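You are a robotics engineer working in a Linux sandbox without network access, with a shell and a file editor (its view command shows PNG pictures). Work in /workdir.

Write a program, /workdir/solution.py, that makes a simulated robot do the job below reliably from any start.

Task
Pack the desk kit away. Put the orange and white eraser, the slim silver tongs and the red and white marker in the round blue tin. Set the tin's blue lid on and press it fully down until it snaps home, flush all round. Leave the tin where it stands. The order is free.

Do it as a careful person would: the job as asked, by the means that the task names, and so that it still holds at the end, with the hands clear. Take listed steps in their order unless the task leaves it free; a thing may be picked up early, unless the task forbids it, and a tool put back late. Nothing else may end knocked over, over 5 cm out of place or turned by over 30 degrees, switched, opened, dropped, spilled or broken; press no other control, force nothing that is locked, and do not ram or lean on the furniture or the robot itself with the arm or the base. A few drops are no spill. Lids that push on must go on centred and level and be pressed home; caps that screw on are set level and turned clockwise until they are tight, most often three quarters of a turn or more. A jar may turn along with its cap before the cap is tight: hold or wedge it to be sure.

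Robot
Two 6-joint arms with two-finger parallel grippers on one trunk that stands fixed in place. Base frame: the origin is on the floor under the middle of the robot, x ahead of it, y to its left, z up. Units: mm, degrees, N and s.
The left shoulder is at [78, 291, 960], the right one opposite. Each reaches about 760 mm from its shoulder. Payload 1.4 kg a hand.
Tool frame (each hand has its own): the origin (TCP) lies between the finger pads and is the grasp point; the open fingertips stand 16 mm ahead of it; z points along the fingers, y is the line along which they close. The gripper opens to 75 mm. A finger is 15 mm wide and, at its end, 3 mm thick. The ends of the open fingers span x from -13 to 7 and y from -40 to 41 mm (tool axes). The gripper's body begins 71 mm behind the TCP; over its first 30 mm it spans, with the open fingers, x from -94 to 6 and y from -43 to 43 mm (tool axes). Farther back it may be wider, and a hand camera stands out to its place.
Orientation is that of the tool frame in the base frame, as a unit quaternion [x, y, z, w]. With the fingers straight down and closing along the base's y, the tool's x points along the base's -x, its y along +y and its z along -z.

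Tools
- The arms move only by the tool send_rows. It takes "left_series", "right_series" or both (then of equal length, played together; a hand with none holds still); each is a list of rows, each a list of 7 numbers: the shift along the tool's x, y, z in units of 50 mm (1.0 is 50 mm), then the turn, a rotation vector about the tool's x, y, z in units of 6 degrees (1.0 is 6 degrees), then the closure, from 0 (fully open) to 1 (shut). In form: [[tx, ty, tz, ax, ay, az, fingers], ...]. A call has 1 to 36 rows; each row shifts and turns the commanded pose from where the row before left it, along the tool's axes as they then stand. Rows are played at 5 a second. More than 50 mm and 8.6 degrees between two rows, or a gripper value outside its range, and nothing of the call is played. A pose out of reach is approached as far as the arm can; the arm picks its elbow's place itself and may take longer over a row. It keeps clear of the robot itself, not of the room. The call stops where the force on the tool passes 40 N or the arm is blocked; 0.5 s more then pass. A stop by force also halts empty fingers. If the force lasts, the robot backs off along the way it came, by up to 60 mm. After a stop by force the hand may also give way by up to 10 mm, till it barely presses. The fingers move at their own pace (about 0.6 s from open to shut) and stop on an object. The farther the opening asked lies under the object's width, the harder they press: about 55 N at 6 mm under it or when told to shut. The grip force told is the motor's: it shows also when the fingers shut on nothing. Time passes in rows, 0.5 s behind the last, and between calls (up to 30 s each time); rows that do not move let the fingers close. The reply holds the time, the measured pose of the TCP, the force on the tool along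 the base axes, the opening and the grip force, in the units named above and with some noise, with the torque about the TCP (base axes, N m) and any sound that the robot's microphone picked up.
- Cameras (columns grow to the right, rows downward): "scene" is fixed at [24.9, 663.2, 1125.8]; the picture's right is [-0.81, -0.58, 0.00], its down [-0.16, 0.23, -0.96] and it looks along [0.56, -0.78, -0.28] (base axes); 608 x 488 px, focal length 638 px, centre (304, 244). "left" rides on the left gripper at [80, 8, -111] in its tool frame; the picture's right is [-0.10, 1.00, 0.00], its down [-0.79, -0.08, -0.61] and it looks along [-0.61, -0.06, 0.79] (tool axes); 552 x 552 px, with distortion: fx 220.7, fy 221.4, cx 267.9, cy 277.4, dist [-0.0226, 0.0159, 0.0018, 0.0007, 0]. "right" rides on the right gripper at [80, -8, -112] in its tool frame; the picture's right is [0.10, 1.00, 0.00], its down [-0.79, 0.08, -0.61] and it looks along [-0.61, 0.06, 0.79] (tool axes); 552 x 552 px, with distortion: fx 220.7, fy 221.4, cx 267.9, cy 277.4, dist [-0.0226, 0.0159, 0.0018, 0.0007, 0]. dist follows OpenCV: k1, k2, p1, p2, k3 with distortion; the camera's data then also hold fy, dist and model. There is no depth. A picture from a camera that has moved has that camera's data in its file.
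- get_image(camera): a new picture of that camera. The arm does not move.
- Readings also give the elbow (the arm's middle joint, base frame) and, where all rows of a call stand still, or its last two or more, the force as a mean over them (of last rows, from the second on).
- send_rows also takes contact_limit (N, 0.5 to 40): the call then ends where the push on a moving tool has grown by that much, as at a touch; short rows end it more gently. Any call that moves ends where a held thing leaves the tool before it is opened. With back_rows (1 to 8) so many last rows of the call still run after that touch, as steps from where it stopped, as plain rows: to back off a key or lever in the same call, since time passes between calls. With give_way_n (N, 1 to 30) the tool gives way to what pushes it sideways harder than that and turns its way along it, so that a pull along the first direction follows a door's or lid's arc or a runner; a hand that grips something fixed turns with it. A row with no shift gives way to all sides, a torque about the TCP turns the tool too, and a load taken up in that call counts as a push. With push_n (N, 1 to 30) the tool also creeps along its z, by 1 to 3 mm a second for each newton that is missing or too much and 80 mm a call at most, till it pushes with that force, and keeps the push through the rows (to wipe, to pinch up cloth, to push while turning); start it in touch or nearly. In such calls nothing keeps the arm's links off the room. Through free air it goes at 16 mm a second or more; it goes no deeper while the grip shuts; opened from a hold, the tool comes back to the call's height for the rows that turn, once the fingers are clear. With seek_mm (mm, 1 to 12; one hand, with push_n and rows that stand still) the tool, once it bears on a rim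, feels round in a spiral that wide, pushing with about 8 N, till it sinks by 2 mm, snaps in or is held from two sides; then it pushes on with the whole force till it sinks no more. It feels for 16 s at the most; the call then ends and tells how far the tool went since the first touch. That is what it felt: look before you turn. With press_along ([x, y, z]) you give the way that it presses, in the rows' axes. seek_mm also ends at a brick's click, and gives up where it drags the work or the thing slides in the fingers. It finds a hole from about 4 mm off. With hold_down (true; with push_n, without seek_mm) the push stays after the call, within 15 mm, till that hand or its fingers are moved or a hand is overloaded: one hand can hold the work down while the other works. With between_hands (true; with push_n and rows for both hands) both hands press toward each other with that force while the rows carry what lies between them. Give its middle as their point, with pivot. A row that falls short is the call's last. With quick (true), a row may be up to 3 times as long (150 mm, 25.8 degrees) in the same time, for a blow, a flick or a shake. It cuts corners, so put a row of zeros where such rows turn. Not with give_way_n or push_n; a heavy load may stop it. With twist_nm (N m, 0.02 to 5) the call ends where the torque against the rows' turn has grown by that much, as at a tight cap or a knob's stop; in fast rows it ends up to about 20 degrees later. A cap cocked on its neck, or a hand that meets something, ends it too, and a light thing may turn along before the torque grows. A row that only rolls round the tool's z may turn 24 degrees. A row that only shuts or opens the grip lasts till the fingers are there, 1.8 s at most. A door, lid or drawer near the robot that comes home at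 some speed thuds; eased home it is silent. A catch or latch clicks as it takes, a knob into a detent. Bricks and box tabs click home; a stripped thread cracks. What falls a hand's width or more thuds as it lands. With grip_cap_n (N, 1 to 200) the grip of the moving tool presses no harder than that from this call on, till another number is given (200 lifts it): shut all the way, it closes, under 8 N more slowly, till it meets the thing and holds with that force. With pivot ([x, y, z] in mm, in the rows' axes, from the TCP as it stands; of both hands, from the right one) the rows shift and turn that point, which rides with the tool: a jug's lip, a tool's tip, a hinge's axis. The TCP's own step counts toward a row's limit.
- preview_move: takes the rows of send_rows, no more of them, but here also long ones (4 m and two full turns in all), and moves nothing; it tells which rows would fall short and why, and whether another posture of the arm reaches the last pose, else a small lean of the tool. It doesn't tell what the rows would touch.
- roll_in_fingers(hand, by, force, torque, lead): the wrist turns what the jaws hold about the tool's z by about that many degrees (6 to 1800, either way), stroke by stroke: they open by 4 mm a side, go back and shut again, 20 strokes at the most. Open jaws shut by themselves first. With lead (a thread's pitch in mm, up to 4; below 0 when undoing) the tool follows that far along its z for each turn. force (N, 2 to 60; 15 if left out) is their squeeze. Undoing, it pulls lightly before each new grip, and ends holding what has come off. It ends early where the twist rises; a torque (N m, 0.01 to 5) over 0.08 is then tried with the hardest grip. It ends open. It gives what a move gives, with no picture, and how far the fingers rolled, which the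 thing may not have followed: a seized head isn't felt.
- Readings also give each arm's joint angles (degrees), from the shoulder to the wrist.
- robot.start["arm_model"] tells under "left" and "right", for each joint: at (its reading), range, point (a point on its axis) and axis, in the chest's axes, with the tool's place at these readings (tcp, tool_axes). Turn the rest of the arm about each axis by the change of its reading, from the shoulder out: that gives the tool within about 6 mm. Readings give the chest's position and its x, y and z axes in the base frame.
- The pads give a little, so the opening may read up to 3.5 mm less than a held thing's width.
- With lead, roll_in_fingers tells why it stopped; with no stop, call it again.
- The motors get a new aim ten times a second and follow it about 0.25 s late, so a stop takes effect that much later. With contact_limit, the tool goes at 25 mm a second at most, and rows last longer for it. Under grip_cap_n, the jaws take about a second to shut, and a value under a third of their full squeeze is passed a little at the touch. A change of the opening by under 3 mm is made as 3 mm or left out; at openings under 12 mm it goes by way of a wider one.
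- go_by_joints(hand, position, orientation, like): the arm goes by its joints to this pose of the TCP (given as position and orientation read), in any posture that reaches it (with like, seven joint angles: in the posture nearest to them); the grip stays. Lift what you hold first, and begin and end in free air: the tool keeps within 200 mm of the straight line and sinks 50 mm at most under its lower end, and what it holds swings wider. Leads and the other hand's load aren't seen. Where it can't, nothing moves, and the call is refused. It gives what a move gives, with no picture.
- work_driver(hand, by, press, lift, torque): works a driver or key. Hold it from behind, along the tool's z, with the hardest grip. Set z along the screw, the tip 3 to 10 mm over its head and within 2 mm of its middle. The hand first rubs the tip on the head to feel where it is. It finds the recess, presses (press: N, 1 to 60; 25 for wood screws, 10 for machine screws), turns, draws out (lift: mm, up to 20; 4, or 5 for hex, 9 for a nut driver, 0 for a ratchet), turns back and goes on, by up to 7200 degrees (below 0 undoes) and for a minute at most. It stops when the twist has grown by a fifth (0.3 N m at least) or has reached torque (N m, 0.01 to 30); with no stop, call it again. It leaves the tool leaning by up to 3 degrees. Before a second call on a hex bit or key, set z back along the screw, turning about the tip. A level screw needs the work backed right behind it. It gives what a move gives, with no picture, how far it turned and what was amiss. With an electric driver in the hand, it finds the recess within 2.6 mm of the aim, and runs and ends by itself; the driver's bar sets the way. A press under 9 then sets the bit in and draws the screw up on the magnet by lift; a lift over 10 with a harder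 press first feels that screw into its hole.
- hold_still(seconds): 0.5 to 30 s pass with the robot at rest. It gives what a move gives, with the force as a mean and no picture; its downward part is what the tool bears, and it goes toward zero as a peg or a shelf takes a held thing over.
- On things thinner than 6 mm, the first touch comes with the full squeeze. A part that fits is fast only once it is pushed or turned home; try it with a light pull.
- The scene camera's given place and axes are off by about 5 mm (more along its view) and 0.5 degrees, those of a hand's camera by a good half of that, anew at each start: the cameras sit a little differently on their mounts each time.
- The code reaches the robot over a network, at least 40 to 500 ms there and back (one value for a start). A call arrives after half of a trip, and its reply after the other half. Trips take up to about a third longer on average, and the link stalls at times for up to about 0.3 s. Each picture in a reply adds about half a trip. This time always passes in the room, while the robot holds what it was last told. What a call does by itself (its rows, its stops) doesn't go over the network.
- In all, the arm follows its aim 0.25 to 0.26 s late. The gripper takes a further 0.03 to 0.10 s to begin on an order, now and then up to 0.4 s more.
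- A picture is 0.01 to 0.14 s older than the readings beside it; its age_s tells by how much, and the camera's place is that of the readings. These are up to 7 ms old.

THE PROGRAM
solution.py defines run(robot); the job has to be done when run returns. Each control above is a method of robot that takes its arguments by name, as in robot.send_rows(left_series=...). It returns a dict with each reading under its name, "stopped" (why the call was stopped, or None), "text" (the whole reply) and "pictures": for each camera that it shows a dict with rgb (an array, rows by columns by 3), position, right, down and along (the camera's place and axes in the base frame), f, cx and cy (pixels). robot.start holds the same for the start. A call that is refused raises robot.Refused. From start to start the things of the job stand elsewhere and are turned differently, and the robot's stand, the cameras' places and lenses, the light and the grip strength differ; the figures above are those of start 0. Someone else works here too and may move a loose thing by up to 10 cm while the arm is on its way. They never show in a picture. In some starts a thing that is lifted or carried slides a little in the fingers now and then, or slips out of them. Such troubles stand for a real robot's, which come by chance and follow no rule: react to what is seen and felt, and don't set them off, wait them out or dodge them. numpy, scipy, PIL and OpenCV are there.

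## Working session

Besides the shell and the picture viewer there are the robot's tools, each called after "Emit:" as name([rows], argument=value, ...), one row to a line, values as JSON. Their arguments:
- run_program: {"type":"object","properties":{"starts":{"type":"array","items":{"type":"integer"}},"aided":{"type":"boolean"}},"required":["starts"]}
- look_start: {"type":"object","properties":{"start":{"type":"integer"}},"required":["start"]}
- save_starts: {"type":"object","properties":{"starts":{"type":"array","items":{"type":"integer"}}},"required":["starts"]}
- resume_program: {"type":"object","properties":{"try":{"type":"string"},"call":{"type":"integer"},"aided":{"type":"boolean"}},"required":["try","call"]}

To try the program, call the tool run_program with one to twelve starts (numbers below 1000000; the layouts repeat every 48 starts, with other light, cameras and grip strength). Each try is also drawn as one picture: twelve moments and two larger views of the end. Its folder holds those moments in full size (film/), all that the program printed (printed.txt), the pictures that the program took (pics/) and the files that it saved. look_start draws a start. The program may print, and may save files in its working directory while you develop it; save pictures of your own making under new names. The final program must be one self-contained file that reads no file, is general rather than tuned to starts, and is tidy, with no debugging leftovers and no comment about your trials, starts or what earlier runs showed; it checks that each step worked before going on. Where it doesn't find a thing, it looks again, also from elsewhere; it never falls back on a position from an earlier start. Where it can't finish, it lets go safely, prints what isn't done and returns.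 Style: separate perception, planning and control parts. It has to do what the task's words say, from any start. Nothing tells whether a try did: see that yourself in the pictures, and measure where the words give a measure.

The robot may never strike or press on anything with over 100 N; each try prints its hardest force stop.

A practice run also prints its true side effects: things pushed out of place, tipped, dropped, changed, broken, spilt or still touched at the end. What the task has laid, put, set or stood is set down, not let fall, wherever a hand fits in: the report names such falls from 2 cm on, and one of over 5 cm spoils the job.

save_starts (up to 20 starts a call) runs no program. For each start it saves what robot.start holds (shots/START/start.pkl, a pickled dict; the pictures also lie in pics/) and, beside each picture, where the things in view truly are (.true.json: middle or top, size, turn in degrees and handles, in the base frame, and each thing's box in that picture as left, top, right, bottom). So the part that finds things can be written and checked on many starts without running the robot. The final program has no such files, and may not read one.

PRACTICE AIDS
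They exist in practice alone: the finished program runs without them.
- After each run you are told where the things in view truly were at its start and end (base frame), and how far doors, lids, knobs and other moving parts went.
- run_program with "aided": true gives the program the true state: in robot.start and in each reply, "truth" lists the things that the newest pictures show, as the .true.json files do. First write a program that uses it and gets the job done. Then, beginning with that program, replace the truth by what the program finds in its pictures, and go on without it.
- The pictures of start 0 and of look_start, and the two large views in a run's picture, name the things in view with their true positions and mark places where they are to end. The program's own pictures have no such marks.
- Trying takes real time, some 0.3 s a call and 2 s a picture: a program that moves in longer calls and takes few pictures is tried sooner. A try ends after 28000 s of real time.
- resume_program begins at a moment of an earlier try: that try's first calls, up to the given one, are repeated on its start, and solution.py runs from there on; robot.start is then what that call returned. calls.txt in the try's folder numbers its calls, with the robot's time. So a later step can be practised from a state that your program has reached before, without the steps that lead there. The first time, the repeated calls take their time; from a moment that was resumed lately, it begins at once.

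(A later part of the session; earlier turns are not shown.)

```bash
cd /workdir && cat src/c_things.py src/d_paths.py
```

```text
def ramp(value, low, high):
    return np.clip((value - low) / (high - low), 0, 1)


def seen_mean(values, unseen=0.):
    """The mean along the last axis of the values that are not NaN."""
    count = np.isfinite(values).sum(-1)
    return np.where(count > 0, np.nansum(values, -1) / np.maximum(count, 1), unseen)


def redness(levels):
    red, green, blue = np.moveaxis(levels, -1, 0)
    return ramp(red - green - 1.2 * np.abs(green - blue), .1, .45)


def orangeness(levels):
    red, green, blue = np.moveaxis(levels, -1, 0)
    return ramp(np.minimum(red - green, 1.6 * (green - blue)), .06, .25)


def whiteness(levels):
    return ramp(np.ptp(levels, axis=-1), .4, .15) * ramp(levels.mean(-1), 3.7, 4.3)


def box_section(x, half_width, bottom, top):
    return [(x, -half_width, bottom), (x, half_width, bottom), (x, half_width, top), (x, -half_width, top)]


def round_section(x, radius, count=16):
    return np.roll(circle(x * UP, radius, count), 1, axis=1)


@dataclass(eq=False)
class Kind:
    """One of the things to be packed. It lies along its own x."""
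    name: str
    size: tuple
    sections: np.ndarray                # its outline at each end and wherever its colour changes
    colours: tuple                      # a colour's test and the stretch along x that has to pass it
    most_roll: float                    # how far the line of the fingers may slope when they take it
    most_offset: float                  # how far from its middle it may be held

    @property
    def points(self):
        length, width, height = np.array(self.size) / 2
        section = grid([-width, 0., width], [-height, height])
        if self.sections.shape[1] > 4:
            section = height * heading(np.arange(0., 360., 45.))[:, :2]
        return np.array([(x, y, z) for x in np.linspace(-length, length, int(length / 5) + 1) for y, z in section])


ERASER = Kind('eraser', (62., 22., 12.), np.array([box_section(x, 11, -6, 6) for x in (-31, 9, 31)], float),
              ((orangeness, -28, 5), (whiteness, 13, 28)), 14., 16.)
MARKER = Kind('marker', (135., 19., 18.), np.array([round_section(x, 9) for x in (-67.5, -62, 20, 67.5)]),
              ((redness, 24, 64), (whiteness, -56, 16)), 20., 42.)
TONGS = Kind('tongs', (120., 11., 7.), np.array([box_section(-60, 4.5, -3.5, 7), box_section(60, 4, -3.5, -.5)]),
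             (), 7., 30.)
KINDS = MARKER, ERASER, TONGS
# The lid, about its own z from the middle of its lower edge.
LID_SECTIONS = np.array([circle(height * UP, radius, 48) for radius, height in ((LID_RADIUS, 0), (100.5, 14))])
KNOB_HEIGHT = 28.


@dataclass
class Thing:
    """Where such a thing lies."""
    kind: Kind
    centre: np.ndarray
    yaw: float

    @property
    def pose(self):
        return frame(turn(UP * self.yaw), self.centre)

    def matches(self, other):
        return norm(other.centre - self.centre) < 9 and abs((other.yaw - self.yaw + 90) % 180 - 90) < 7


def level_poses(centres, yaws):
    return frame(turn(np.asarray(yaws)[..., None] * UP), centres)


def behind_tin(camera, rim, points):
    """Which points the tin hides or holds."""
    start = (points - rim)[..., :2]
    rise = np.clip((rim[2] - points[..., 2:]) / np.maximum(camera.place[2] - points[..., 2:], 1), 0, 1)
    way = rise * (camera.place - points)[..., :2]
    nearest = start + way * np.clip(-dot(start, way) / (dot(way, way) + 1e-9), 0, 1)[..., None]
    return (norm(nearest) < TIN_RADIUS + 3) & (points[..., 2] < rim[2])


def table_colours(camera, rim, points):
    return np.where(behind_tin(camera, rim, points)[..., None], np.nan, camera.sample(camera.project(points)))


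def likeness(camera, rim, kind, poses):
    """For each pose: how much (0 to 1) the picture shows such a thing there, and what share of it is in view."""
    half = kind.size[0] / 2
    x = np.linspace(5 - half, half - 5, 9)
    first, last = kind.sections[[0, -1]]
    sections = first + (last - first) * ((x + half) / (2 * half))[:, None, None]
    eye = unit(carry(inverse(poses), camera.place[None])[:, 0])
    across = unit(np.cross([1., 0., 0.], eye))
    extents = np.einsum('skc,nc->nsk', sections, across)
    spine = np.c_[x, 0 * x, sections[..., 2].max(1) - kind.size[2] / 4]
    inner = [spine + side * kind.size[1] / 5 * across[:, None] * [1, 1, 0] for side in (1, -1)]
    outer = [spine * [1, 0, 0] + across[:, None] * offsets[..., None] for offsets in (extents.max(2) + 4, extents.min(2) - 4)]
    beyond = half + (5 + kind.size[2] / 2 * np.abs(eye[:, 0])) / norm(eye[:, 1:])
    probes = np.concatenate([*inner, *outer, beyond[:, None, None] * [[-1, 0, 0], [1, 0, 0]]], 1)
    levels = table_colours(camera, rim, carry(poses, probes))
    on, beside = (levels[:, first:first + 18].reshape(-1, 2, 9, 3) for first in (0, 18))
    if kind.colours:
        terms = [seen_mean(test(on[:, :, (x > low) & (x < high)])) for test, low, high in kind.colours]
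        terms += [.25 + .75 * seen_mean(ramp(norm(on - beside), .1, .6))]
    else:
        terms = [seen_mean(ramp((on - beside).mean(-1), .03, .25)), seen_mean(ramp(on[..., 0] - on[..., 2], .4, .2)) ** 2]
    ends = np.nan_to_num(ramp(norm(on[:, :, [0, -1]].mean(1) - levels[:, 36:]), .08, .45), nan=.5)
    return np.prod(terms + [.45 + .55 * ends], (0, 2)), np.isfinite(on + beside).mean((1, 2, 3))


def likely_poses(camera, rim, kind, around, reach):
    """Poses worth trying: those with the thing's coloured or shiny part on a spot that stands out."""
    steps = span(reach, 2.5)
    spots = around + grid(steps, steps, [0.])
    levels = table_colours(camera, rim, spots)
    cue, middle = levels.mean(-1), 0.
    if kind.colours:
        test, low, high = kind.colours[0]
        cue, middle = test(levels), (low + high) / 2
    cue = np.nan_to_num(cue, nan=9.).reshape(len(steps), -1).astype(np.float32)
    size = int(kind.size[1] / 1.25) | 1
    cue = np.where(cue < 9, cv2.morphologyEx(cue, cv2.MORPH_TOPHAT, np.ones((size, size), np.uint8)), 0)
    cue = cv2.GaussianBlur(cue, (0, 0), kind.size[1] / 12)
    cue = (cue * (cue >= cv2.dilate(cue, np.ones((3, 1), np.uint8)))
           * (cue >= .9 * cv2.dilate(cue, np.ones((1, 3), np.uint8)))).ravel()
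    spots = spots[np.argsort(-cue)[:min(500, (cue > .05).sum())]]
    return level_poses(spots[:, None], np.arange(0., 360., 6.)).reshape(-1, 4, 4) @ frame(origin=[-middle, 0, 0])


def best_nearby(score, pose, reach, rounds=4):
    """The best-scoring pose within these shifts along, and turns about, this pose's axes, and its score."""
    def poses(choices):
        return pose @ frame(turn(choices[:, 3:]), choices[:, :3])

    choice, cost = best_choice(lambda choices: -score(poses(choices)), np.outer(reach, [-1, 1]), rounds, 150)
    return poses(choice[None])[0], -cost


def visible_edges(camera, sections, pose):
    """Points, in a convex body's axes, on those of its edges that face the camera, and the edges' directions."""
    eye = carry(inverse(pose), camera.place[None])[0]
    following = np.roll(sections, -1, 1)
    facing = dot(np.cross((following - sections)[:-1], np.diff(sections, axis=0)), eye - sections[:-1]) > 0
    axis, count = (sections[-1] - sections[0]).mean(0), sections.shape[1]
    faces = np.vstack([[axis @ (sections[0, 0] - eye) > 0] * count, facing, [axis @ (eye - sections[-1, 0]) > 0] * count])
    rings = faces[:-1] | faces[1:]
    lengthwise = (np.logical_or if count == 4 else np.logical_xor)(facing, np.roll(facing, 1, 1))
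    starts = np.vstack([sections[rings], sections[:-1][lengthwise]])
    return edge_points(camera, pose, starts, np.vstack([following[rings], sections[1:][lengthwise]]))


def edge_points(camera, pose, starts, ends):
    """Points a few pixels apart on straight edges given in a body's axes, and the edges' directions."""
    pixels = norm(camera.project(carry(pose, ends)) - camera.project(carry(pose, starts)))
    counts = np.clip(np.ceil(pixels / 5), 1, 30).astype(int)
    parts = np.concatenate([(np.arange(count) + .5) / count for count in counts])
    ways = np.repeat(ends - starts, counts, 0)
    return np.repeat(starts, counts, 0) + parts[:, None] * ways, unit(ways)


def edge_contrast(camera, poses, points, ways, gap=1.3):
    """0 to 1 for each pose and edge point: how much the picture differs to the edge's two sides."""
    here = camera.project(carry(poses, points))
    across = gap * unit(camera.project(carry(poses, points + ways)) - here + 1e-9)[..., ::-1] * [1, -1]
    step = norm(camera.sample(here + across) - camera.sample(here - across))
    return step / (step + .35)


def fit_edges(camera, rim, sections, pose, reach):
    """The pose within `reach` of this one at which a body's edges stand out best, and how well (0 to 1)."""
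    for gap, share in ((2.5, 1.), (1.3, .3)):
        points, ways = visible_edges(camera, sections, pose)
        shown = ~behind_tin(camera, rim, carry(pose, points))
        pose, score = best_nearby(lambda p: seen_mean(edge_contrast(camera, p, points[shown], ways[shown], gap)),
                                  pose, share * np.array(reach), 2 * np.count_nonzero(reach) - 2)
    return pose, score


def search_thing(cameras, desk, kind, around, reach):
    """Where within `reach` such a thing lies on the table, and how sure (0 to 1) the pictures are of it."""
    around = np.r_[around[:2], desk.table + kind.size[2] / 2]
    candidates = []
    for camera in cameras:
        poses = likely_poses(camera, desk.rim, kind, around, reach)
        if len(poses):
            scores = np.prod(likeness(camera, desk.rim, kind, poses), 0)
            for _ in range(2):
                best = poses[scores.argmax()]
                if scores.max() > .15 and all(norm((best - other)[:3, 3]) > 12 for other in candidates):
                    candidates.append(best)
                scores[norm((poses - best)[:, :3, 3]) < 60] = 0
    if not candidates:
        return None, 0.
    sureness, camera, pose = max((weigh(cameras, desk.rim, kind, pose) for pose in candidates), key=lambda w: w[0])
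    return fit_thing(camera, desk.rim, kind, pose)[0], sureness


def fit_thing(camera, rim, kind, pose):
    """The thing lying near this pose whose edges stand out best, and how well (0 to 1)."""
    ways_round = [pose, pose @ frame(turn(180 * UP))][:1 if kind.colours else 2]
    pose, contrast = max((fit_edges(camera, rim, kind.sections, pose, (14, 8, 0, 0, 0, 9)) for pose in ways_round),
                         key=lambda fit: fit[1])
    return Thing(kind, pose[:3, 3], bearing(pose[:3, 0])), contrast


def recheck(camera, desk, thing):
    """The thing as a picture from close by shows it, or None unless it lies about where it did."""
    found, sureness = search_thing([camera], desk, thing.kind, thing.centre, 100)
    guesses = [thing, found] if sureness > .3 else [thing]
    fits = [fit_thing(camera, desk.rim, thing.kind, guess.pose) for guess in guesses]
    note('recheck', sureness, *[(round(c, 2), t.centre[:2] - thing.centre[:2], round(t.yaw - thing.yaw, 1)) for t, c in fits])
    seen, contrast = max(fits, key=lambda fit: fit[1])
    seen.yaw = thing.yaw + (seen.yaw - thing.yaw + 90) % 180 - 90
    return seen if contrast > .45 and thing.matches(seen) else None


def weigh(cameras, rim, kind, candidate):
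    """How well the pictures together bear out a thing near this pose, the best of them, and the pose in it."""
    scores, weights, poses = [], [], []
    for camera in cameras:
        pose, _ = best_nearby(lambda p: np.prod(likeness(camera, rim, kind, p), 0), candidate,
                              (10 if kind.colours else 30, 7, 0, 0, 0, 7), 2)
        score, share = likeness(camera, rim, kind, pose[None])
        sight = camera.place - pose[:3, 3]
        scores.append(score[0])
        weights.append(share[0] ** 2 * ramp(sight[2] / dot(sight, sight), 1 / 2000, 1 / 500))
        poses.append(pose)
    votes = np.multiply(scores, weights)
    return votes.sum() / (sum(weights) + .3), cameras[votes.argmax()], poses[votes.argmax()]


def search_lid(cameras, desk, around, reach):
    """The middle of the lid's lower edge as it lies on the table, and how sure the pictures are of it."""
    spots = np.r_[around[:2], desk.table] + grid(span(reach, 8.), span(reach, 8.), [0.])
    spots = spots[norm((spots - desk.rim)[:, :2]) > TIN_RADIUS + LID_RADIUS - 10]
    top = LID_SECTIONS[-1, 0, 2] * UP
    votes, weights = [], []
    for camera in cameras:
        inner, outer = (table_colours(camera, desk.rim, spots[:, None] + circle(top, radius, 20)) for radius in (88., 122.))
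        blue, beside = (ramp(levels[..., 2] - levels[..., 0], .2, .5) for levels in (inner, outer))
        weights.append(np.isfinite(blue + beside).mean(1) ** 2)
        glare = ramp(inner.min(-1), 5.1, 5.4) * (seen_mean(blue)[:, None] > .2)
        votes.append(weights[-1] * (seen_mean(np.maximum(blue, glare)) - seen_mean(beside)))
    sureness = np.sum(votes, 0) / (np.sum(weights, 0) + .3)
    best = sureness.argmax()
    camera = cameras[np.argmax(np.array(votes)[:, best])]
    return fit_edges(camera, desk.rim, LID_SECTIONS, frame(origin=spots[best]), (20, 20, 0, 0, 0, 0))[0][:3, 3], sureness[best]


# The hole punch that lives in the tin, in its own axes from the middle of the rim: its plate,
# and the outline of its head and lever, which rise along y.
PUNCH_PLATE = -37.5, 77.5, 52.5, -69.
PUNCH_ENDS = -35., 75.
PUNCH_OUTLINE = np.array([[-44, -44], [-33, -43], [0, -22], [20, -12], [47, -5]], float).T


def punch_yaw(cameras, rim):
    """Which way the punch's x points, by the edges of its lever."""
    sides = np.array([np.c_[np.full(5, x), PUNCH_OUTLINE.T] for x in PUNCH_ENDS])
    starts = np.vstack([*sides[:, :-1], sides[0, [0, 1, -1]]])
    ends = np.vstack([*sides[:, 1:], sides[1, [0, 1, -1]]])
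    poses = level_poses(rim, np.arange(0., 360., 1.5))
    scores = sum(seen_mean(edge_contrast(camera, poses, *edge_points(camera, poses[0], starts, ends), 2.))
                 for camera in cameras)
    return bearing(poses[scores.argmax(), :3, 0])


# ======================================================================================
# Planning
# ======================================================================================

FULL_OPENING = 75.
# Sections of a finger, in tool axes: z, the x of its back edge, and its thickness.
FINGER = np.array([[18, -6, 3.5], [8, -13, 5], [0, -20, 7], [-10, -30, 9.5], [-20, -41, 12.5],
                   [-30, -53, 17.5], [-40, -68, 22.5], [-50, -92, 27], [-68, -97, 28]], float)


def stroke(corners, spacing):
    """Evenly spaced points along a broken line."""
    corners = np.asarray(corners, float)
    run = np.r_[0., np.cumsum(norm(np.diff(corners, axis=0)))]
    stops = np.linspace(0, run[-1], int(run[-1] / spacing) + 2)
    return np.stack([np.interp(stops, run, values) for values in corners.T], -1)


@lru_cache(maxsize=None)
def hand_points(opening):
    """Points on the fingers, the gripper's body and the camera, in tool axes."""
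    z, back, thick = FINGER.T
    front, flat = np.full_like(z, 6.), np.zeros_like(z)
    edges = [(front, flat, 9.), (front, thick, 7.), (back, .6 * thick, 9.), ((front + back) / 2, .85 * thick, 12.)]
    finger = np.vstack([stroke(np.c_[x, y, z], spacing) for x, y, spacing in edges]) + [0, opening / 2, 0]
    body = [stroke([(6, 0, -71), (6, 43, -71), (-94, 43, -71), (-94, 0, -71)], 12.),
            stroke([(6, 0, -101), (6, 43, -101)], 10.), stroke([(-10, 8, -116), (76, 8, -116)], 7.),
            [91, 8, -125] + grid([-16, 0, 16], [13], [-16, 0, 16])]
    half = np.vstack([finger, *body])
    return np.vstack([half, half * [1, -1, 1]])


def lowest(poses, points):
    return carry(poses, points)[..., 2].min(-1)


def within_reach(arm, poses, bend=16.):
    """The same poses, drawn toward the shoulder as far as the arm needs."""
    poses = np.array(poses)
    for _ in range(80):
        short = arm.readings_for(poses)[..., 2] < arm.STRAIGHT + bend
        if not short.any():
            break
        poses = shifted(poses, -3 * short[..., None] * heading(arm.azimuth(poses[..., :3, 3])))
    return poses


def raised(arm, pose, points, height):
    """The pose lifted until these points of the hand and its load are above `height`."""
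    return within_reach(arm, shifted(pose, UP * np.maximum(height - lowest(pose, points), 0)[..., None]))


def overhead_path(arm, start, goal, points, height):
    """Joint readings that lead straight up, over everything lower than `height`, and down to the goal."""
    first, last = raised(arm, start, points, height), raised(arm, goal, points, height)
    q0, q1 = arm.readings_for(first), arm.readings_for(last)
    swing = arm.true_tool(np.linspace(q0, q1, int(np.abs(q1 - q0).max()) + 2)[1:])
    return arm.readings_for(np.concatenate([within_reach(arm, line(start, first)), raised(arm, swing, points, height),
                                            within_reach(arm, line(last, goal))[:-1], goal[None]]))


def joint_step(arm, q, pose, goal):
    """A small joint move from the pose toward the goal. It spares the shoulder, which sticks and jumps."""
    def change(a, b):
        return np.r_[(b - a)[:3, 3] * [1, 1, .7], .7 * difference(a, b)[1]]

    effects = np.array([change(arm.tool(q), arm.tool(q + .1 * e)) / .1 for e in np.eye(6)]).T
    return np.linalg.lstsq(np.vstack([effects, np.diag([2., 7., 2., .7, .6, .3])]),
                           np.r_[change(pose, goal), np.zeros(6)], rcond=None)[0]


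def viewpoint(arm, target, distance, tilt, swing=0., spin=0.):
    """A pose that shows `target` in the free part of the hand's picture, as near to the wish as is in reach."""
    axes = hand_axes(arm.azimuth(target) + swing, tilt, spin - swing)
    sight = axes @ [-.15, 0., .99]
    pose = within_reach(arm, frame(axes, target - distance * sight - axes @ CAMERA_IN_TOOL), 22.)
    for _ in range(3):
        wanted = unit(target - carry(pose, CAMERA_IN_TOOL[None])[0])
        sight = pose[:3, :3] @ [-.15, 0., .99]
        correction = turn(.6 * np.degrees(np.cross(sight, wanted)))
        pose = within_reach(arm, frame(correction @ pose[:3, :3], pose[:3, 3]), 22.)
    return pose


def rest_pose(arm):
    return frame(hand_axes(0., 10.), arm.base + [210., 40. * arm.sign, 40.])
```

```bash
cd /workdir && cat src/e_plans.py src/f_hand.py
```

```text
TIN_FLOOR = -81.
PAD_END = 18.
KNOB_OPENING = 50.
KNOB_IN_TOOL = np.array([-2., 0., 7.])
LID_DEPTH = 14.                         # of its lower edge under the rim, once it is home
STAND_CORNER = np.array([165., 430., 885.])     # of the box that the arms stand on
HAND_CORNERS = np.vstack([grid([6., -97.], [-60., 60.], [-68.]), grid([107.], [-21., 21.], [-109., -141.])])


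def box_gap(pose, size, points):
    """How far the points are from a box that is taken to reach down to the ground."""
    local = (points - pose[:3, 3]) @ pose[:3, :3]
    local[..., :2] = np.abs(local[..., :2])
    return np.max(local - np.array(size) / 2, axis=-1)


@dataclass
class Desk:
    """What is known of the things on the table."""
    rim: np.ndarray
    punch_yaw: float = 0.
    lid: np.ndarray = None              # the middle of its underside, while it lies on the table
    things: dict = None

    @property
    def table(self):
        return self.rim[2] - TIN_HEIGHT

    @property
    def safe_height(self):
        return self.rim[2] + 45

    @property
    def punch(self):
        return frame(turn(UP * self.punch_yaw), self.rim)

    def others(self, kind):
        return [thing for thing in self.things.values() if thing.kind is not kind]

    def wall_gap(self, points):
        """How far each point is from the tin's wall."""
        return np.hypot(np.abs(norm((points - self.rim)[..., :2]) - 97), np.maximum(points[..., 2] - self.rim[2], 0)) - 1

    def clutter_gap(self, points, but):
        """How far each point is from the punch, the lid and the things that are not of one kind."""
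        x, y, z = np.moveaxis((points - self.rim) @ self.punch[:3, :3], -1, 0)
        near, far, half, top = PUNCH_PLATE
        gaps = [np.maximum.reduce([near - x, x - far, np.abs(y) - half, z - top]),
                np.maximum.reduce([PUNCH_ENDS[0] - x, x - PUNCH_ENDS[1], PUNCH_OUTLINE[0, 0] - y,
                                   y - PUNCH_OUTLINE[0, -1], .87 * (z - np.interp(y, *PUNCH_OUTLINE))])]
        gaps += [box_gap(other.pose, other.kind.size, points) for other in self.others(but)]
        if self.lid is not None:
            out, high = norm((points - self.lid)[..., :2]), points[..., 2] - self.table
            gaps += [np.maximum(out - LID_RADIUS, high - 18), np.maximum(out - 12, high - 35)]
        return np.minimum.reduce(gaps)

    def gap(self, points, but):
        return np.minimum(self.wall_gap(points), self.clutter_gap(points, but))

    def bed(self, points):
        """The height of what lies in the tin under these points."""
        x, y, _ = np.moveaxis((points - self.rim) @ self.punch[:3, :3], -1, 0)
        near, far, half, top = PUNCH_PLATE
        height = np.where((x > near) & (x < far) & (np.abs(y) < half), top, TIN_FLOOR)
        body = (x > PUNCH_ENDS[0]) & (x < PUNCH_ENDS[1]) & (y > PUNCH_OUTLINE[0, 0]) & (y < PUNCH_OUTLINE[0, -1])
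        return self.rim[2] + np.where(body, np.interp(y, *PUNCH_OUTLINE), height)


def best_choice(cost, bounds, rounds=7, count=1500):
    """Minimises a cost that takes many rows of choices at once; returns the best row and its cost."""
    random = np.random.default_rng(0)
    low, high = np.array(bounds, float).T
    choices = random.uniform(low, high, (4 * count, len(low)))
    costs = cost(choices)
    for spread in np.geomspace(.2, .02, rounds):
        order = np.argsort(costs)[:count // 25]
        children = np.repeat(choices[order], 25, 0)
        children += spread * (high - low) * random.normal(size=children.shape) * (random.random(children.shape) < .5)
        children = np.clip(children, low, high)
        choices, costs = np.vstack([choices[order], children]), np.r_[costs[order], cost(children)]
    return choices[costs.argmin()], costs.min()


def shortfall(value, wanted, least):
    """A cost that is nil above `wanted`, 1 at `least`, and forbidding below that."""
    return np.clip((wanted - value) / (wanted - least), 0, 1) ** 2 + (value < least) * (50 + least - value)


def strain(arm, poses):
    """What it costs to go down to these poses from above: a stretched arm is unsteady, joints have ends."""
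    q, above = arm.readings_for(poses), arm.readings_for(shifted(poses, 35 * UP))
    bend = np.minimum(q[:, 2], above[:, 2] + 4) - arm.STRAIGHT
    beyond = norm(arm.true_tool(q)[:, :3, 3] - poses[:, :3, 3])
    room = np.minimum(q - arm.limits[:, 0], arm.limits[:, 1] - q).min(1)
    corners = carry(arm.tool(q), HAND_CORNERS)
    off_stand = (np.abs(corners) - STAND_CORNER).max(2).min(1)
    return 1.5 * shortfall(bend, 45, 16) + .3 * beyond + shortfall(room, 20, 6) + shortfall(off_stand, 25, 0)


def hand_cloud(poses, openings):
    """The hand's points at many poses, each with its own opening."""
    shut, wide = hand_points(0.), hand_points(FULL_OPENING)
    share = (np.broadcast_to(openings, len(poses)) / FULL_OPENING)[:, None, None]
    return carry(poses, shut + share * (wide - shut))


def grip_poses(size, lean, along, roll):
    """Tool poses in a lying thing's axes: the fingers across it at `along`, their tips on the table."""
    axes = turn(roll[:, None] * [1, 0, 0]) @ hand_axes(0., lean)
    tips = grid([-6., 6.], [-size[1] / 2 - 3, size[1] / 2 + 3], [PAD_END])
    height = -size[2] / 2 - (tips @ axes[:, 2].T).min(0)
    pinch = (height / -axes[:, 2, 2]).clip(max=PAD_END)[:, None] * axes[:, :, 2]
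    return frame(axes, np.c_[along - pinch[:, 0], -pinch[:, 1], height])


@dataclass
class Grasp:
    """A way to take a thing, which stays the same when the thing turns out to lie a little differently."""
    crosswise: bool                     # by its ends, not by its sides
    lean: np.ndarray
    along: np.ndarray
    roll: np.ndarray
    skew: np.ndarray                    # the closing fingers turn the thing by this much
    side: np.ndarray                    # from which of its ends the hand comes
    margin: np.ndarray

    def size(self, thing):
        length, width, height = thing.kind.size
        return (width, length, height) if self.crosswise else (length, width, height)

    def opening(self, thing):
        skew = np.radians(np.abs(self.skew))
        return np.minimum(self.size(thing)[1] / np.cos(skew) + 26 * np.tan(skew) + 2 * self.margin, FULL_OPENING)

    def _facing(self):
        return 90. * self.crosswise + 180. * (self.side > 0)

    def holding(self, thing):
        """The thing's pose in the tool's axes once the fingers have closed."""
        grip = grip_poses(self.size(thing), self.lean, self.along, self.roll)
        return inverse(frame(turn(self._facing()[:, None] * UP)) @ grip)

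    def pose(self, thing):
        grip = grip_poses(self.size(thing), self.lean, 0 * self.along, self.roll)
        facing = self._facing()
        return thing.pose @ frame(turn((facing + self.skew)[:, None] * UP), self.along[:, None] * heading(facing)) @ grip

    def cost(self, arm, desk, thing):
        poses, kind = self.pose(thing), thing.kind
        cost = (strain(arm, poses) + (self.skew / 22) ** 2 + (self.roll / kind.most_roll) ** 2 + .4 * self.crosswise
                + .5 * (self.along / kind.most_offset) ** 2 + .3 * (self.lean / 50) ** 2 + shortfall(self.margin, 12, 3))
        worth = cost < 40
        cloud = hand_cloud(poses[worth], self.opening(thing)[worth])
        body = hand_points(0.)[:, 2] < -40
        cost[~worth] += 60
        cost[worth] += (2 * shortfall(desk.gap(cloud, kind).min(1), 14, 3)
                        + shortfall(cloud[:, body, 2].min(1) - desk.table, 25, 9))
        return cost


def grasp_bounds(kind, crosswise):
    offset, skew = (3., 5.) if crosswise else (kind.most_offset, 35.)
    return [(-25, 55), (-offset, offset), (-kind.most_roll, kind.most_roll), (-skew, skew), (-1, 1), (4, 14)]


def held_axes(holding, yaw, pitch, roll):
    """Tool axes that give a held thing this yaw, pitch and roll; yaw 0 has it point away from the hand."""
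    outward = np.where(holding[..., 2, 0] - holding[..., 0, 0] < 0, 180., 0.)
    axes = turn(yaw[:, None] * UP) @ turn(pitch[:, None] * [0, 1, 0]) @ turn(roll[:, None] * [1, 0, 0])
    return axes @ turn(outward[..., None] * UP) @ np.swapaxes(holding[..., :3, :3], -1, -2)


TIN_BOUNDS = [(-45, 45), (-78, 78), (-180, 180), (-22, 22), (-35, 35), (0, 25)]


def tin_places(arm, desk, kind, holding, width, choices):
    """Tool poses that lay a held thing in the tin, with their costs and how far the thing would fall."""
    x, y, yaw, pitch, roll, air = choices.T
    axes = held_axes(holding, yaw + desk.punch_yaw, pitch, roll)
    centres = carry(desk.punch, np.c_[x, y, 0 * x])
    lying = frame(axes @ holding[..., :3, :3], centres)
    body = carry(lying, kind.points)
    lying[:, 2, 3] += (desk.bed(body) - body[..., 2]).max(1) + air
    poses, body = lying @ inverse(holding), carry(lying, kind.points)
    halves = grid([-6., 0., 6.], [-1., 1.], np.linspace(8, kind.size[0] / 2, 5))
    halves = np.c_[halves[:, 1] * halves[:, 2], halves[:, 0], 0 * halves[:, 0]]
    supports = desk.bed(carry(frame(turn(bearing(lying[:, :3, 0])[:, None] * UP), centres), halves))
    fall = lying[:, 2, 3] - kind.size[2] / 2 - supports.reshape(-1, 6, 5).max(2).min(1)
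    headroom = desk.rim[2] - desk.bed(body).max(1) - kind.size[2]
    uphill = kind.size[0] / 2 * np.sin(np.radians(yaw))
    cost = (strain(arm, poses) + 3 * shortfall(-fall, -3, -44) + air / 10 + 2 * shortfall(headroom, 24, 6)
            + 2 * shortfall(96 - norm((body - desk.rim)[..., :2]).max(1), 12, 3)
            + (uphill / 28) ** 2 + (pitch / 18) ** 2 + .5 * (roll / 30) ** 2)
    worth = cost < 40
    cloud = hand_cloud(poses[worth], width + 8.)
    cost[~worth] += 60
    cost[worth] += (3 * shortfall(desk.wall_gap(cloud).min(1), 12, 3)
                    + shortfall(desk.clutter_gap(cloud, kind).min(1), 3, -2))
    return poses, cost, fall


def plan_packing(arm, desk, thing):
    """The best grasp of a thing that also lets this arm lay it in the tin, and its cost."""
    plans = []
    for crosswise in (False, True)[:1 + (thing.kind.size[0] < FULL_OPENING - 8)]:
        def cost(choices):
            grasp = Grasp(crosswise, *choices[:, :6].T)
            return grasp.cost(arm, desk, thing) + tin_places(
                arm, desk, thing.kind, grasp.holding(thing), grasp.size(thing)[1], choices[:, 6:])[1]

        choice, value = best_choice(cost, grasp_bounds(thing.kind, crosswise) + TIN_BOUNDS, 12)
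        plans.append((Grasp(crosswise, *choice[:6, None]), value))
    return min(plans, key=lambda plan: plan[1])


def plan_release(arm, desk, kind, holding, width):
    """The best tool pose for laying what the hand holds in the tin, its cost and the fall."""
    choice, _ = best_choice(lambda c: tin_places(arm, desk, kind, holding, width, c)[1], TIN_BOUNDS, 9)
    return [values[0] for values in tin_places(arm, desk, kind, holding, width, choice[None])]


def knob_grip(lid, azimuth, tilt):
    """The tool pose that has the lid's knob between the ends of the fingers."""
    axes = hand_axes(azimuth, tilt)
    return frame(axes, carry(lid, KNOB_HEIGHT * UP[None])[0] - axes @ KNOB_IN_TOOL)


def least_tilt(arm, rim, bend):
    """How far the hand has to lean to reach the knob of the closed tin with the elbow still bent by so much."""
    tilts = np.arange(0., 90.)
    axes = hand_axes(arm.azimuth(rim), tilts)
    reached = arm.reaches(frame(axes, rim + (KNOB_HEIGHT - LID_DEPTH) * UP - axes @ KNOB_IN_TOOL), bend)
    return tilts[reached.argmax()] if reached.any() else np.inf


def plan_lid(arm, desk, lid):
    """The best grip on the knob of the lid at this pose that also lets this arm set it on the tin, and its cost."""
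    easy, least = (min(least_tilt(arm, desk.rim, bend), 99) for bend in (45, 26))

    def cost(choices):
        tilt, swing = choices.T
        taking = knob_grip(lid, arm.azimuth(lid[:3, 3]) + swing, tilt)
        cloud = hand_cloud(taking, KNOB_OPENING)
        gaps = replace(desk, lid=None).gap(cloud, None).min(1)
        return (.5 * strain(arm, taking) + ((tilt - 20) / 45) ** 2 + (swing / 40) ** 2
                + (np.maximum(easy - tilt, 0) / 15) ** 2 + shortfall(tilt - least, 0, -22)
                + shortfall(gaps, 15, 4) + shortfall(cloud[..., 2].min(1) - desk.table, 14, 6))

    (tilt, swing), value = best_choice(cost, [(5, 56), (-40, 40)], 4, 100)
    return knob_grip(lid, arm.azimuth(lid[:3, 3]) + swing, tilt), value


def lid_way(arm, rim, holding):
    """Tool poses that bring the held lid over the tin, hook its near edge over the rim, and lower the rest.

    Drawing the near edge against the wall centres the lid. Where the tin is far off, the hand
    leans further than when it took the lid, and the knob has to swivel in the fingers as it goes down.
    """
    out = heading(arm.azimuth(rim))
    side = np.cross(out, UP)
    facing = turn(UP * (bearing(out) - bearing(inverse(holding)[:3, 1]) + 90))
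    spare = np.clip(least_tilt(arm, rim, 26) - np.degrees(np.arccos(-holding[2, 2])), 0, 22)
    steep = max(spare, 4.)

    def pose(outward, edge_height, lean):
        height = edge_height + LID_RADIUS * np.sin(np.radians(lean))
        lid = frame(turn(lean * side) @ facing, rim + outward * out + height * UP)
        knob = carry(lid, KNOB_HEIGHT * UP[None])[0]
        return frame(turn(max(spare - lean, 0) * side), knob) @ frame(origin=-knob) @ lid @ inverse(holding)

    return ([pose(-7, 24, steep), pose(-7, 7, steep)],
            [pose(-7, -11, steep), pose(-3, -12, steep), pose(4, -12, steep)],
            [pose(4, -12, steep / 2), pose(3, -12, 0), pose(2, -16, 0)])


# ======================================================================================
# Control
# ======================================================================================

NOTHING = np.zeros((0, 3))


class Trouble(Exception):
    """A step did not work."""


class Hand:
    """Moves one arm to true poses, making up for its joints' friction, and works its gripper and camera."""

    FRICTION = np.array([.15, .75, .4, .22, .25, .17])     # how far each joint trails its aim
    STICKING = np.array([1., 4., 2., 1.5, 2., 1.])       # how fast that turns round with the joint
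    STIFFNESS = np.array([80., 80., 80., 10., 10., 10.])    # N m per radian

    def __init__(self, robot, side):
        self.robot, self.side = robot, side
        self.arm = Arm(robot.start, side)
        self._note(robot.start)
        self.mount = inverse(self.arm.tool(self.q)) @ Camera(robot.start['pictures'][side]).pose
        self.aim = self.q.copy()        # the commanded joint angles
        self.lead = np.zeros(6)         # the part of aim - q that friction takes
        self.droop = np.zeros(6)        # the part that stays whichever way a joint turns
        self.closure = 0.
        self.load = NOTHING             # points of what it holds, in tool axes
        self.heard_snap = False

    def _note(self, reply):
        self.reply = reply
        axes = Rotation.from_quat(reply[self.side + '_orientation']).as_matrix()
        self.q = self.arm.joints(frame(axes, reply[self.side + '_position']))
        self.opening = reply[self.side + '_opening']

    @property
    def play(self):
        return self.lead / self.FRICTION

    @property
    def pose(self):
        return self.arm.true_tool(self.q, self.play)

    @property
    def points(self):
        return np.vstack([hand_points(self.opening), self.load])

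    def send(self, rows, **options):
        """Plays rows of shift and turn; tells whether they all ran."""
        series = [[*map(float, np.r_[shift / 50, rotation / 6]), self.closure] for shift, rotation in rows]
        self._note(self.robot.send_rows(**{self.side + '_series': series}, **options))
        text, stopped = self.reply['text'], self.reply['stopped']
        if 'snap' in text or 'pop' in text:
            self.heard_snap = text.rfind('snap') > text.rfind('pop')
        if stopped or 'out of reach' in text:
            self.aim = self.q + self.droop
        if len(self.load) and (self.opening < 2 or 'left the tool' in str(stopped)):
            self.load = NOTHING
            raise Trouble('it slipped out of the fingers')
        return not stopped and 'out of reach' not in text

    def stay(self, count=1, **options):
        return self.send([(np.zeros(3), np.zeros(3))] * count, **options)

    def _play(self, aims, step, **options):
        poses = self.arm.tool(np.vstack([self.aim, aims]))
        rows, last = [], poses[0]
        for pose, following in zip(poses[1:], [*poses[2:], None]):
            if following is not None:
                shift, rotation = difference(last, following)
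                if norm(shift) < step and norm(rotation) < min(8., step / 3):
                    continue
            shift, rotation = difference(last, pose)
            parts = int(max(norm(shift) / 48, norm(rotation) / 8.4)) + 1
            rows += [(turn(-rotation * i / parts) @ shift / parts, rotation / parts) for i in range(parts)]
            last = pose
        self.aim = aims[-1]
        return all(self.send(rows[first:first + 36], **options) for first in range(0, len(rows), 36))

    def _lead_for(self, move):
        self.lead = np.clip(self.lead + self.STICKING * move, -self.FRICTION, self.FRICTION)
        return self.lead

    def follow(self, path, step=30., **options):
        """Leads the joints through these readings, `step` mm a row; tells whether nothing stopped it."""
        aims = [q + self.droop + self._lead_for(q - before) for before, q in zip([self.q, *path], path)]
        return self._play(np.array(aims), step, **options)

    def miss(self, goal):
        return goal[:3, 3] - self.pose[:3, 3]

    def settle(self, goal, within=2., tries=4):
        """Corrects what friction and load have left of the way to a pose in free air."""
        for _ in range(tries):
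            miss = norm(self.miss(goal) * [1, 1, .6])
            if miss > 20:
                raise Trouble(f'the {self.side} hand did not get to its place')
            if miss < within:
                break
            move, before = joint_step(self.arm, self.q, self.pose, goal), self.q
            if not self._play((self.aim + 1.15 * move)[None], 30.):
                return
            self._lead_for(self.q - before)
        self.droop += .5 * np.clip(self.aim - self.q - self.lead - self.droop, -1, 1)

    def straight(self, goal, step=20., **options):
        return self.follow(self.arm.readings_for(line(self.pose, goal, min(step, 8.)), self.play), step, **options)

    def travel(self, goal, height):
        if not self.follow(overhead_path(self.arm, self.pose, goal, self.points, height)):
            raise Trouble(f'the {self.side} arm was stopped on its way ({self.reply["stopped"]})')

    def rise(self, by, step=15.):
        self.straight(within_reach(self.arm, shifted(self.pose, by * UP)), step)

    def press(self, force):
        """Leans on what it touches with about this force, straight down."""
        pose = self.arm.tool(self.q)
        sinking = np.array([(pose - self.arm.tool(self.q + .01 * e))[2, 3] for e in np.eye(6)]) / np.radians(.01) / 1000
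        self._play((self.q + self.droop + np.degrees(force * sinking / self.STIFFNESS))[None], 10.)
        self.stay(2)

    def set_opening(self, opening, **options):
        self.closure = float(np.clip(1 - opening / FULL_OPENING, 0, 1))
        self.stay(3, **options)

    def look(self):
        camera = develop(self.robot.get_image(camera=self.side)['pictures'][self.side])
        self.q = self.arm.joints(camera.pose @ inverse(self.mount))
        blank_hand(camera, shifted(self.mount, self.arm.mount_shift), self.opening)
        return View(camera, self.arm, self.q, self.play, self.mount)
```

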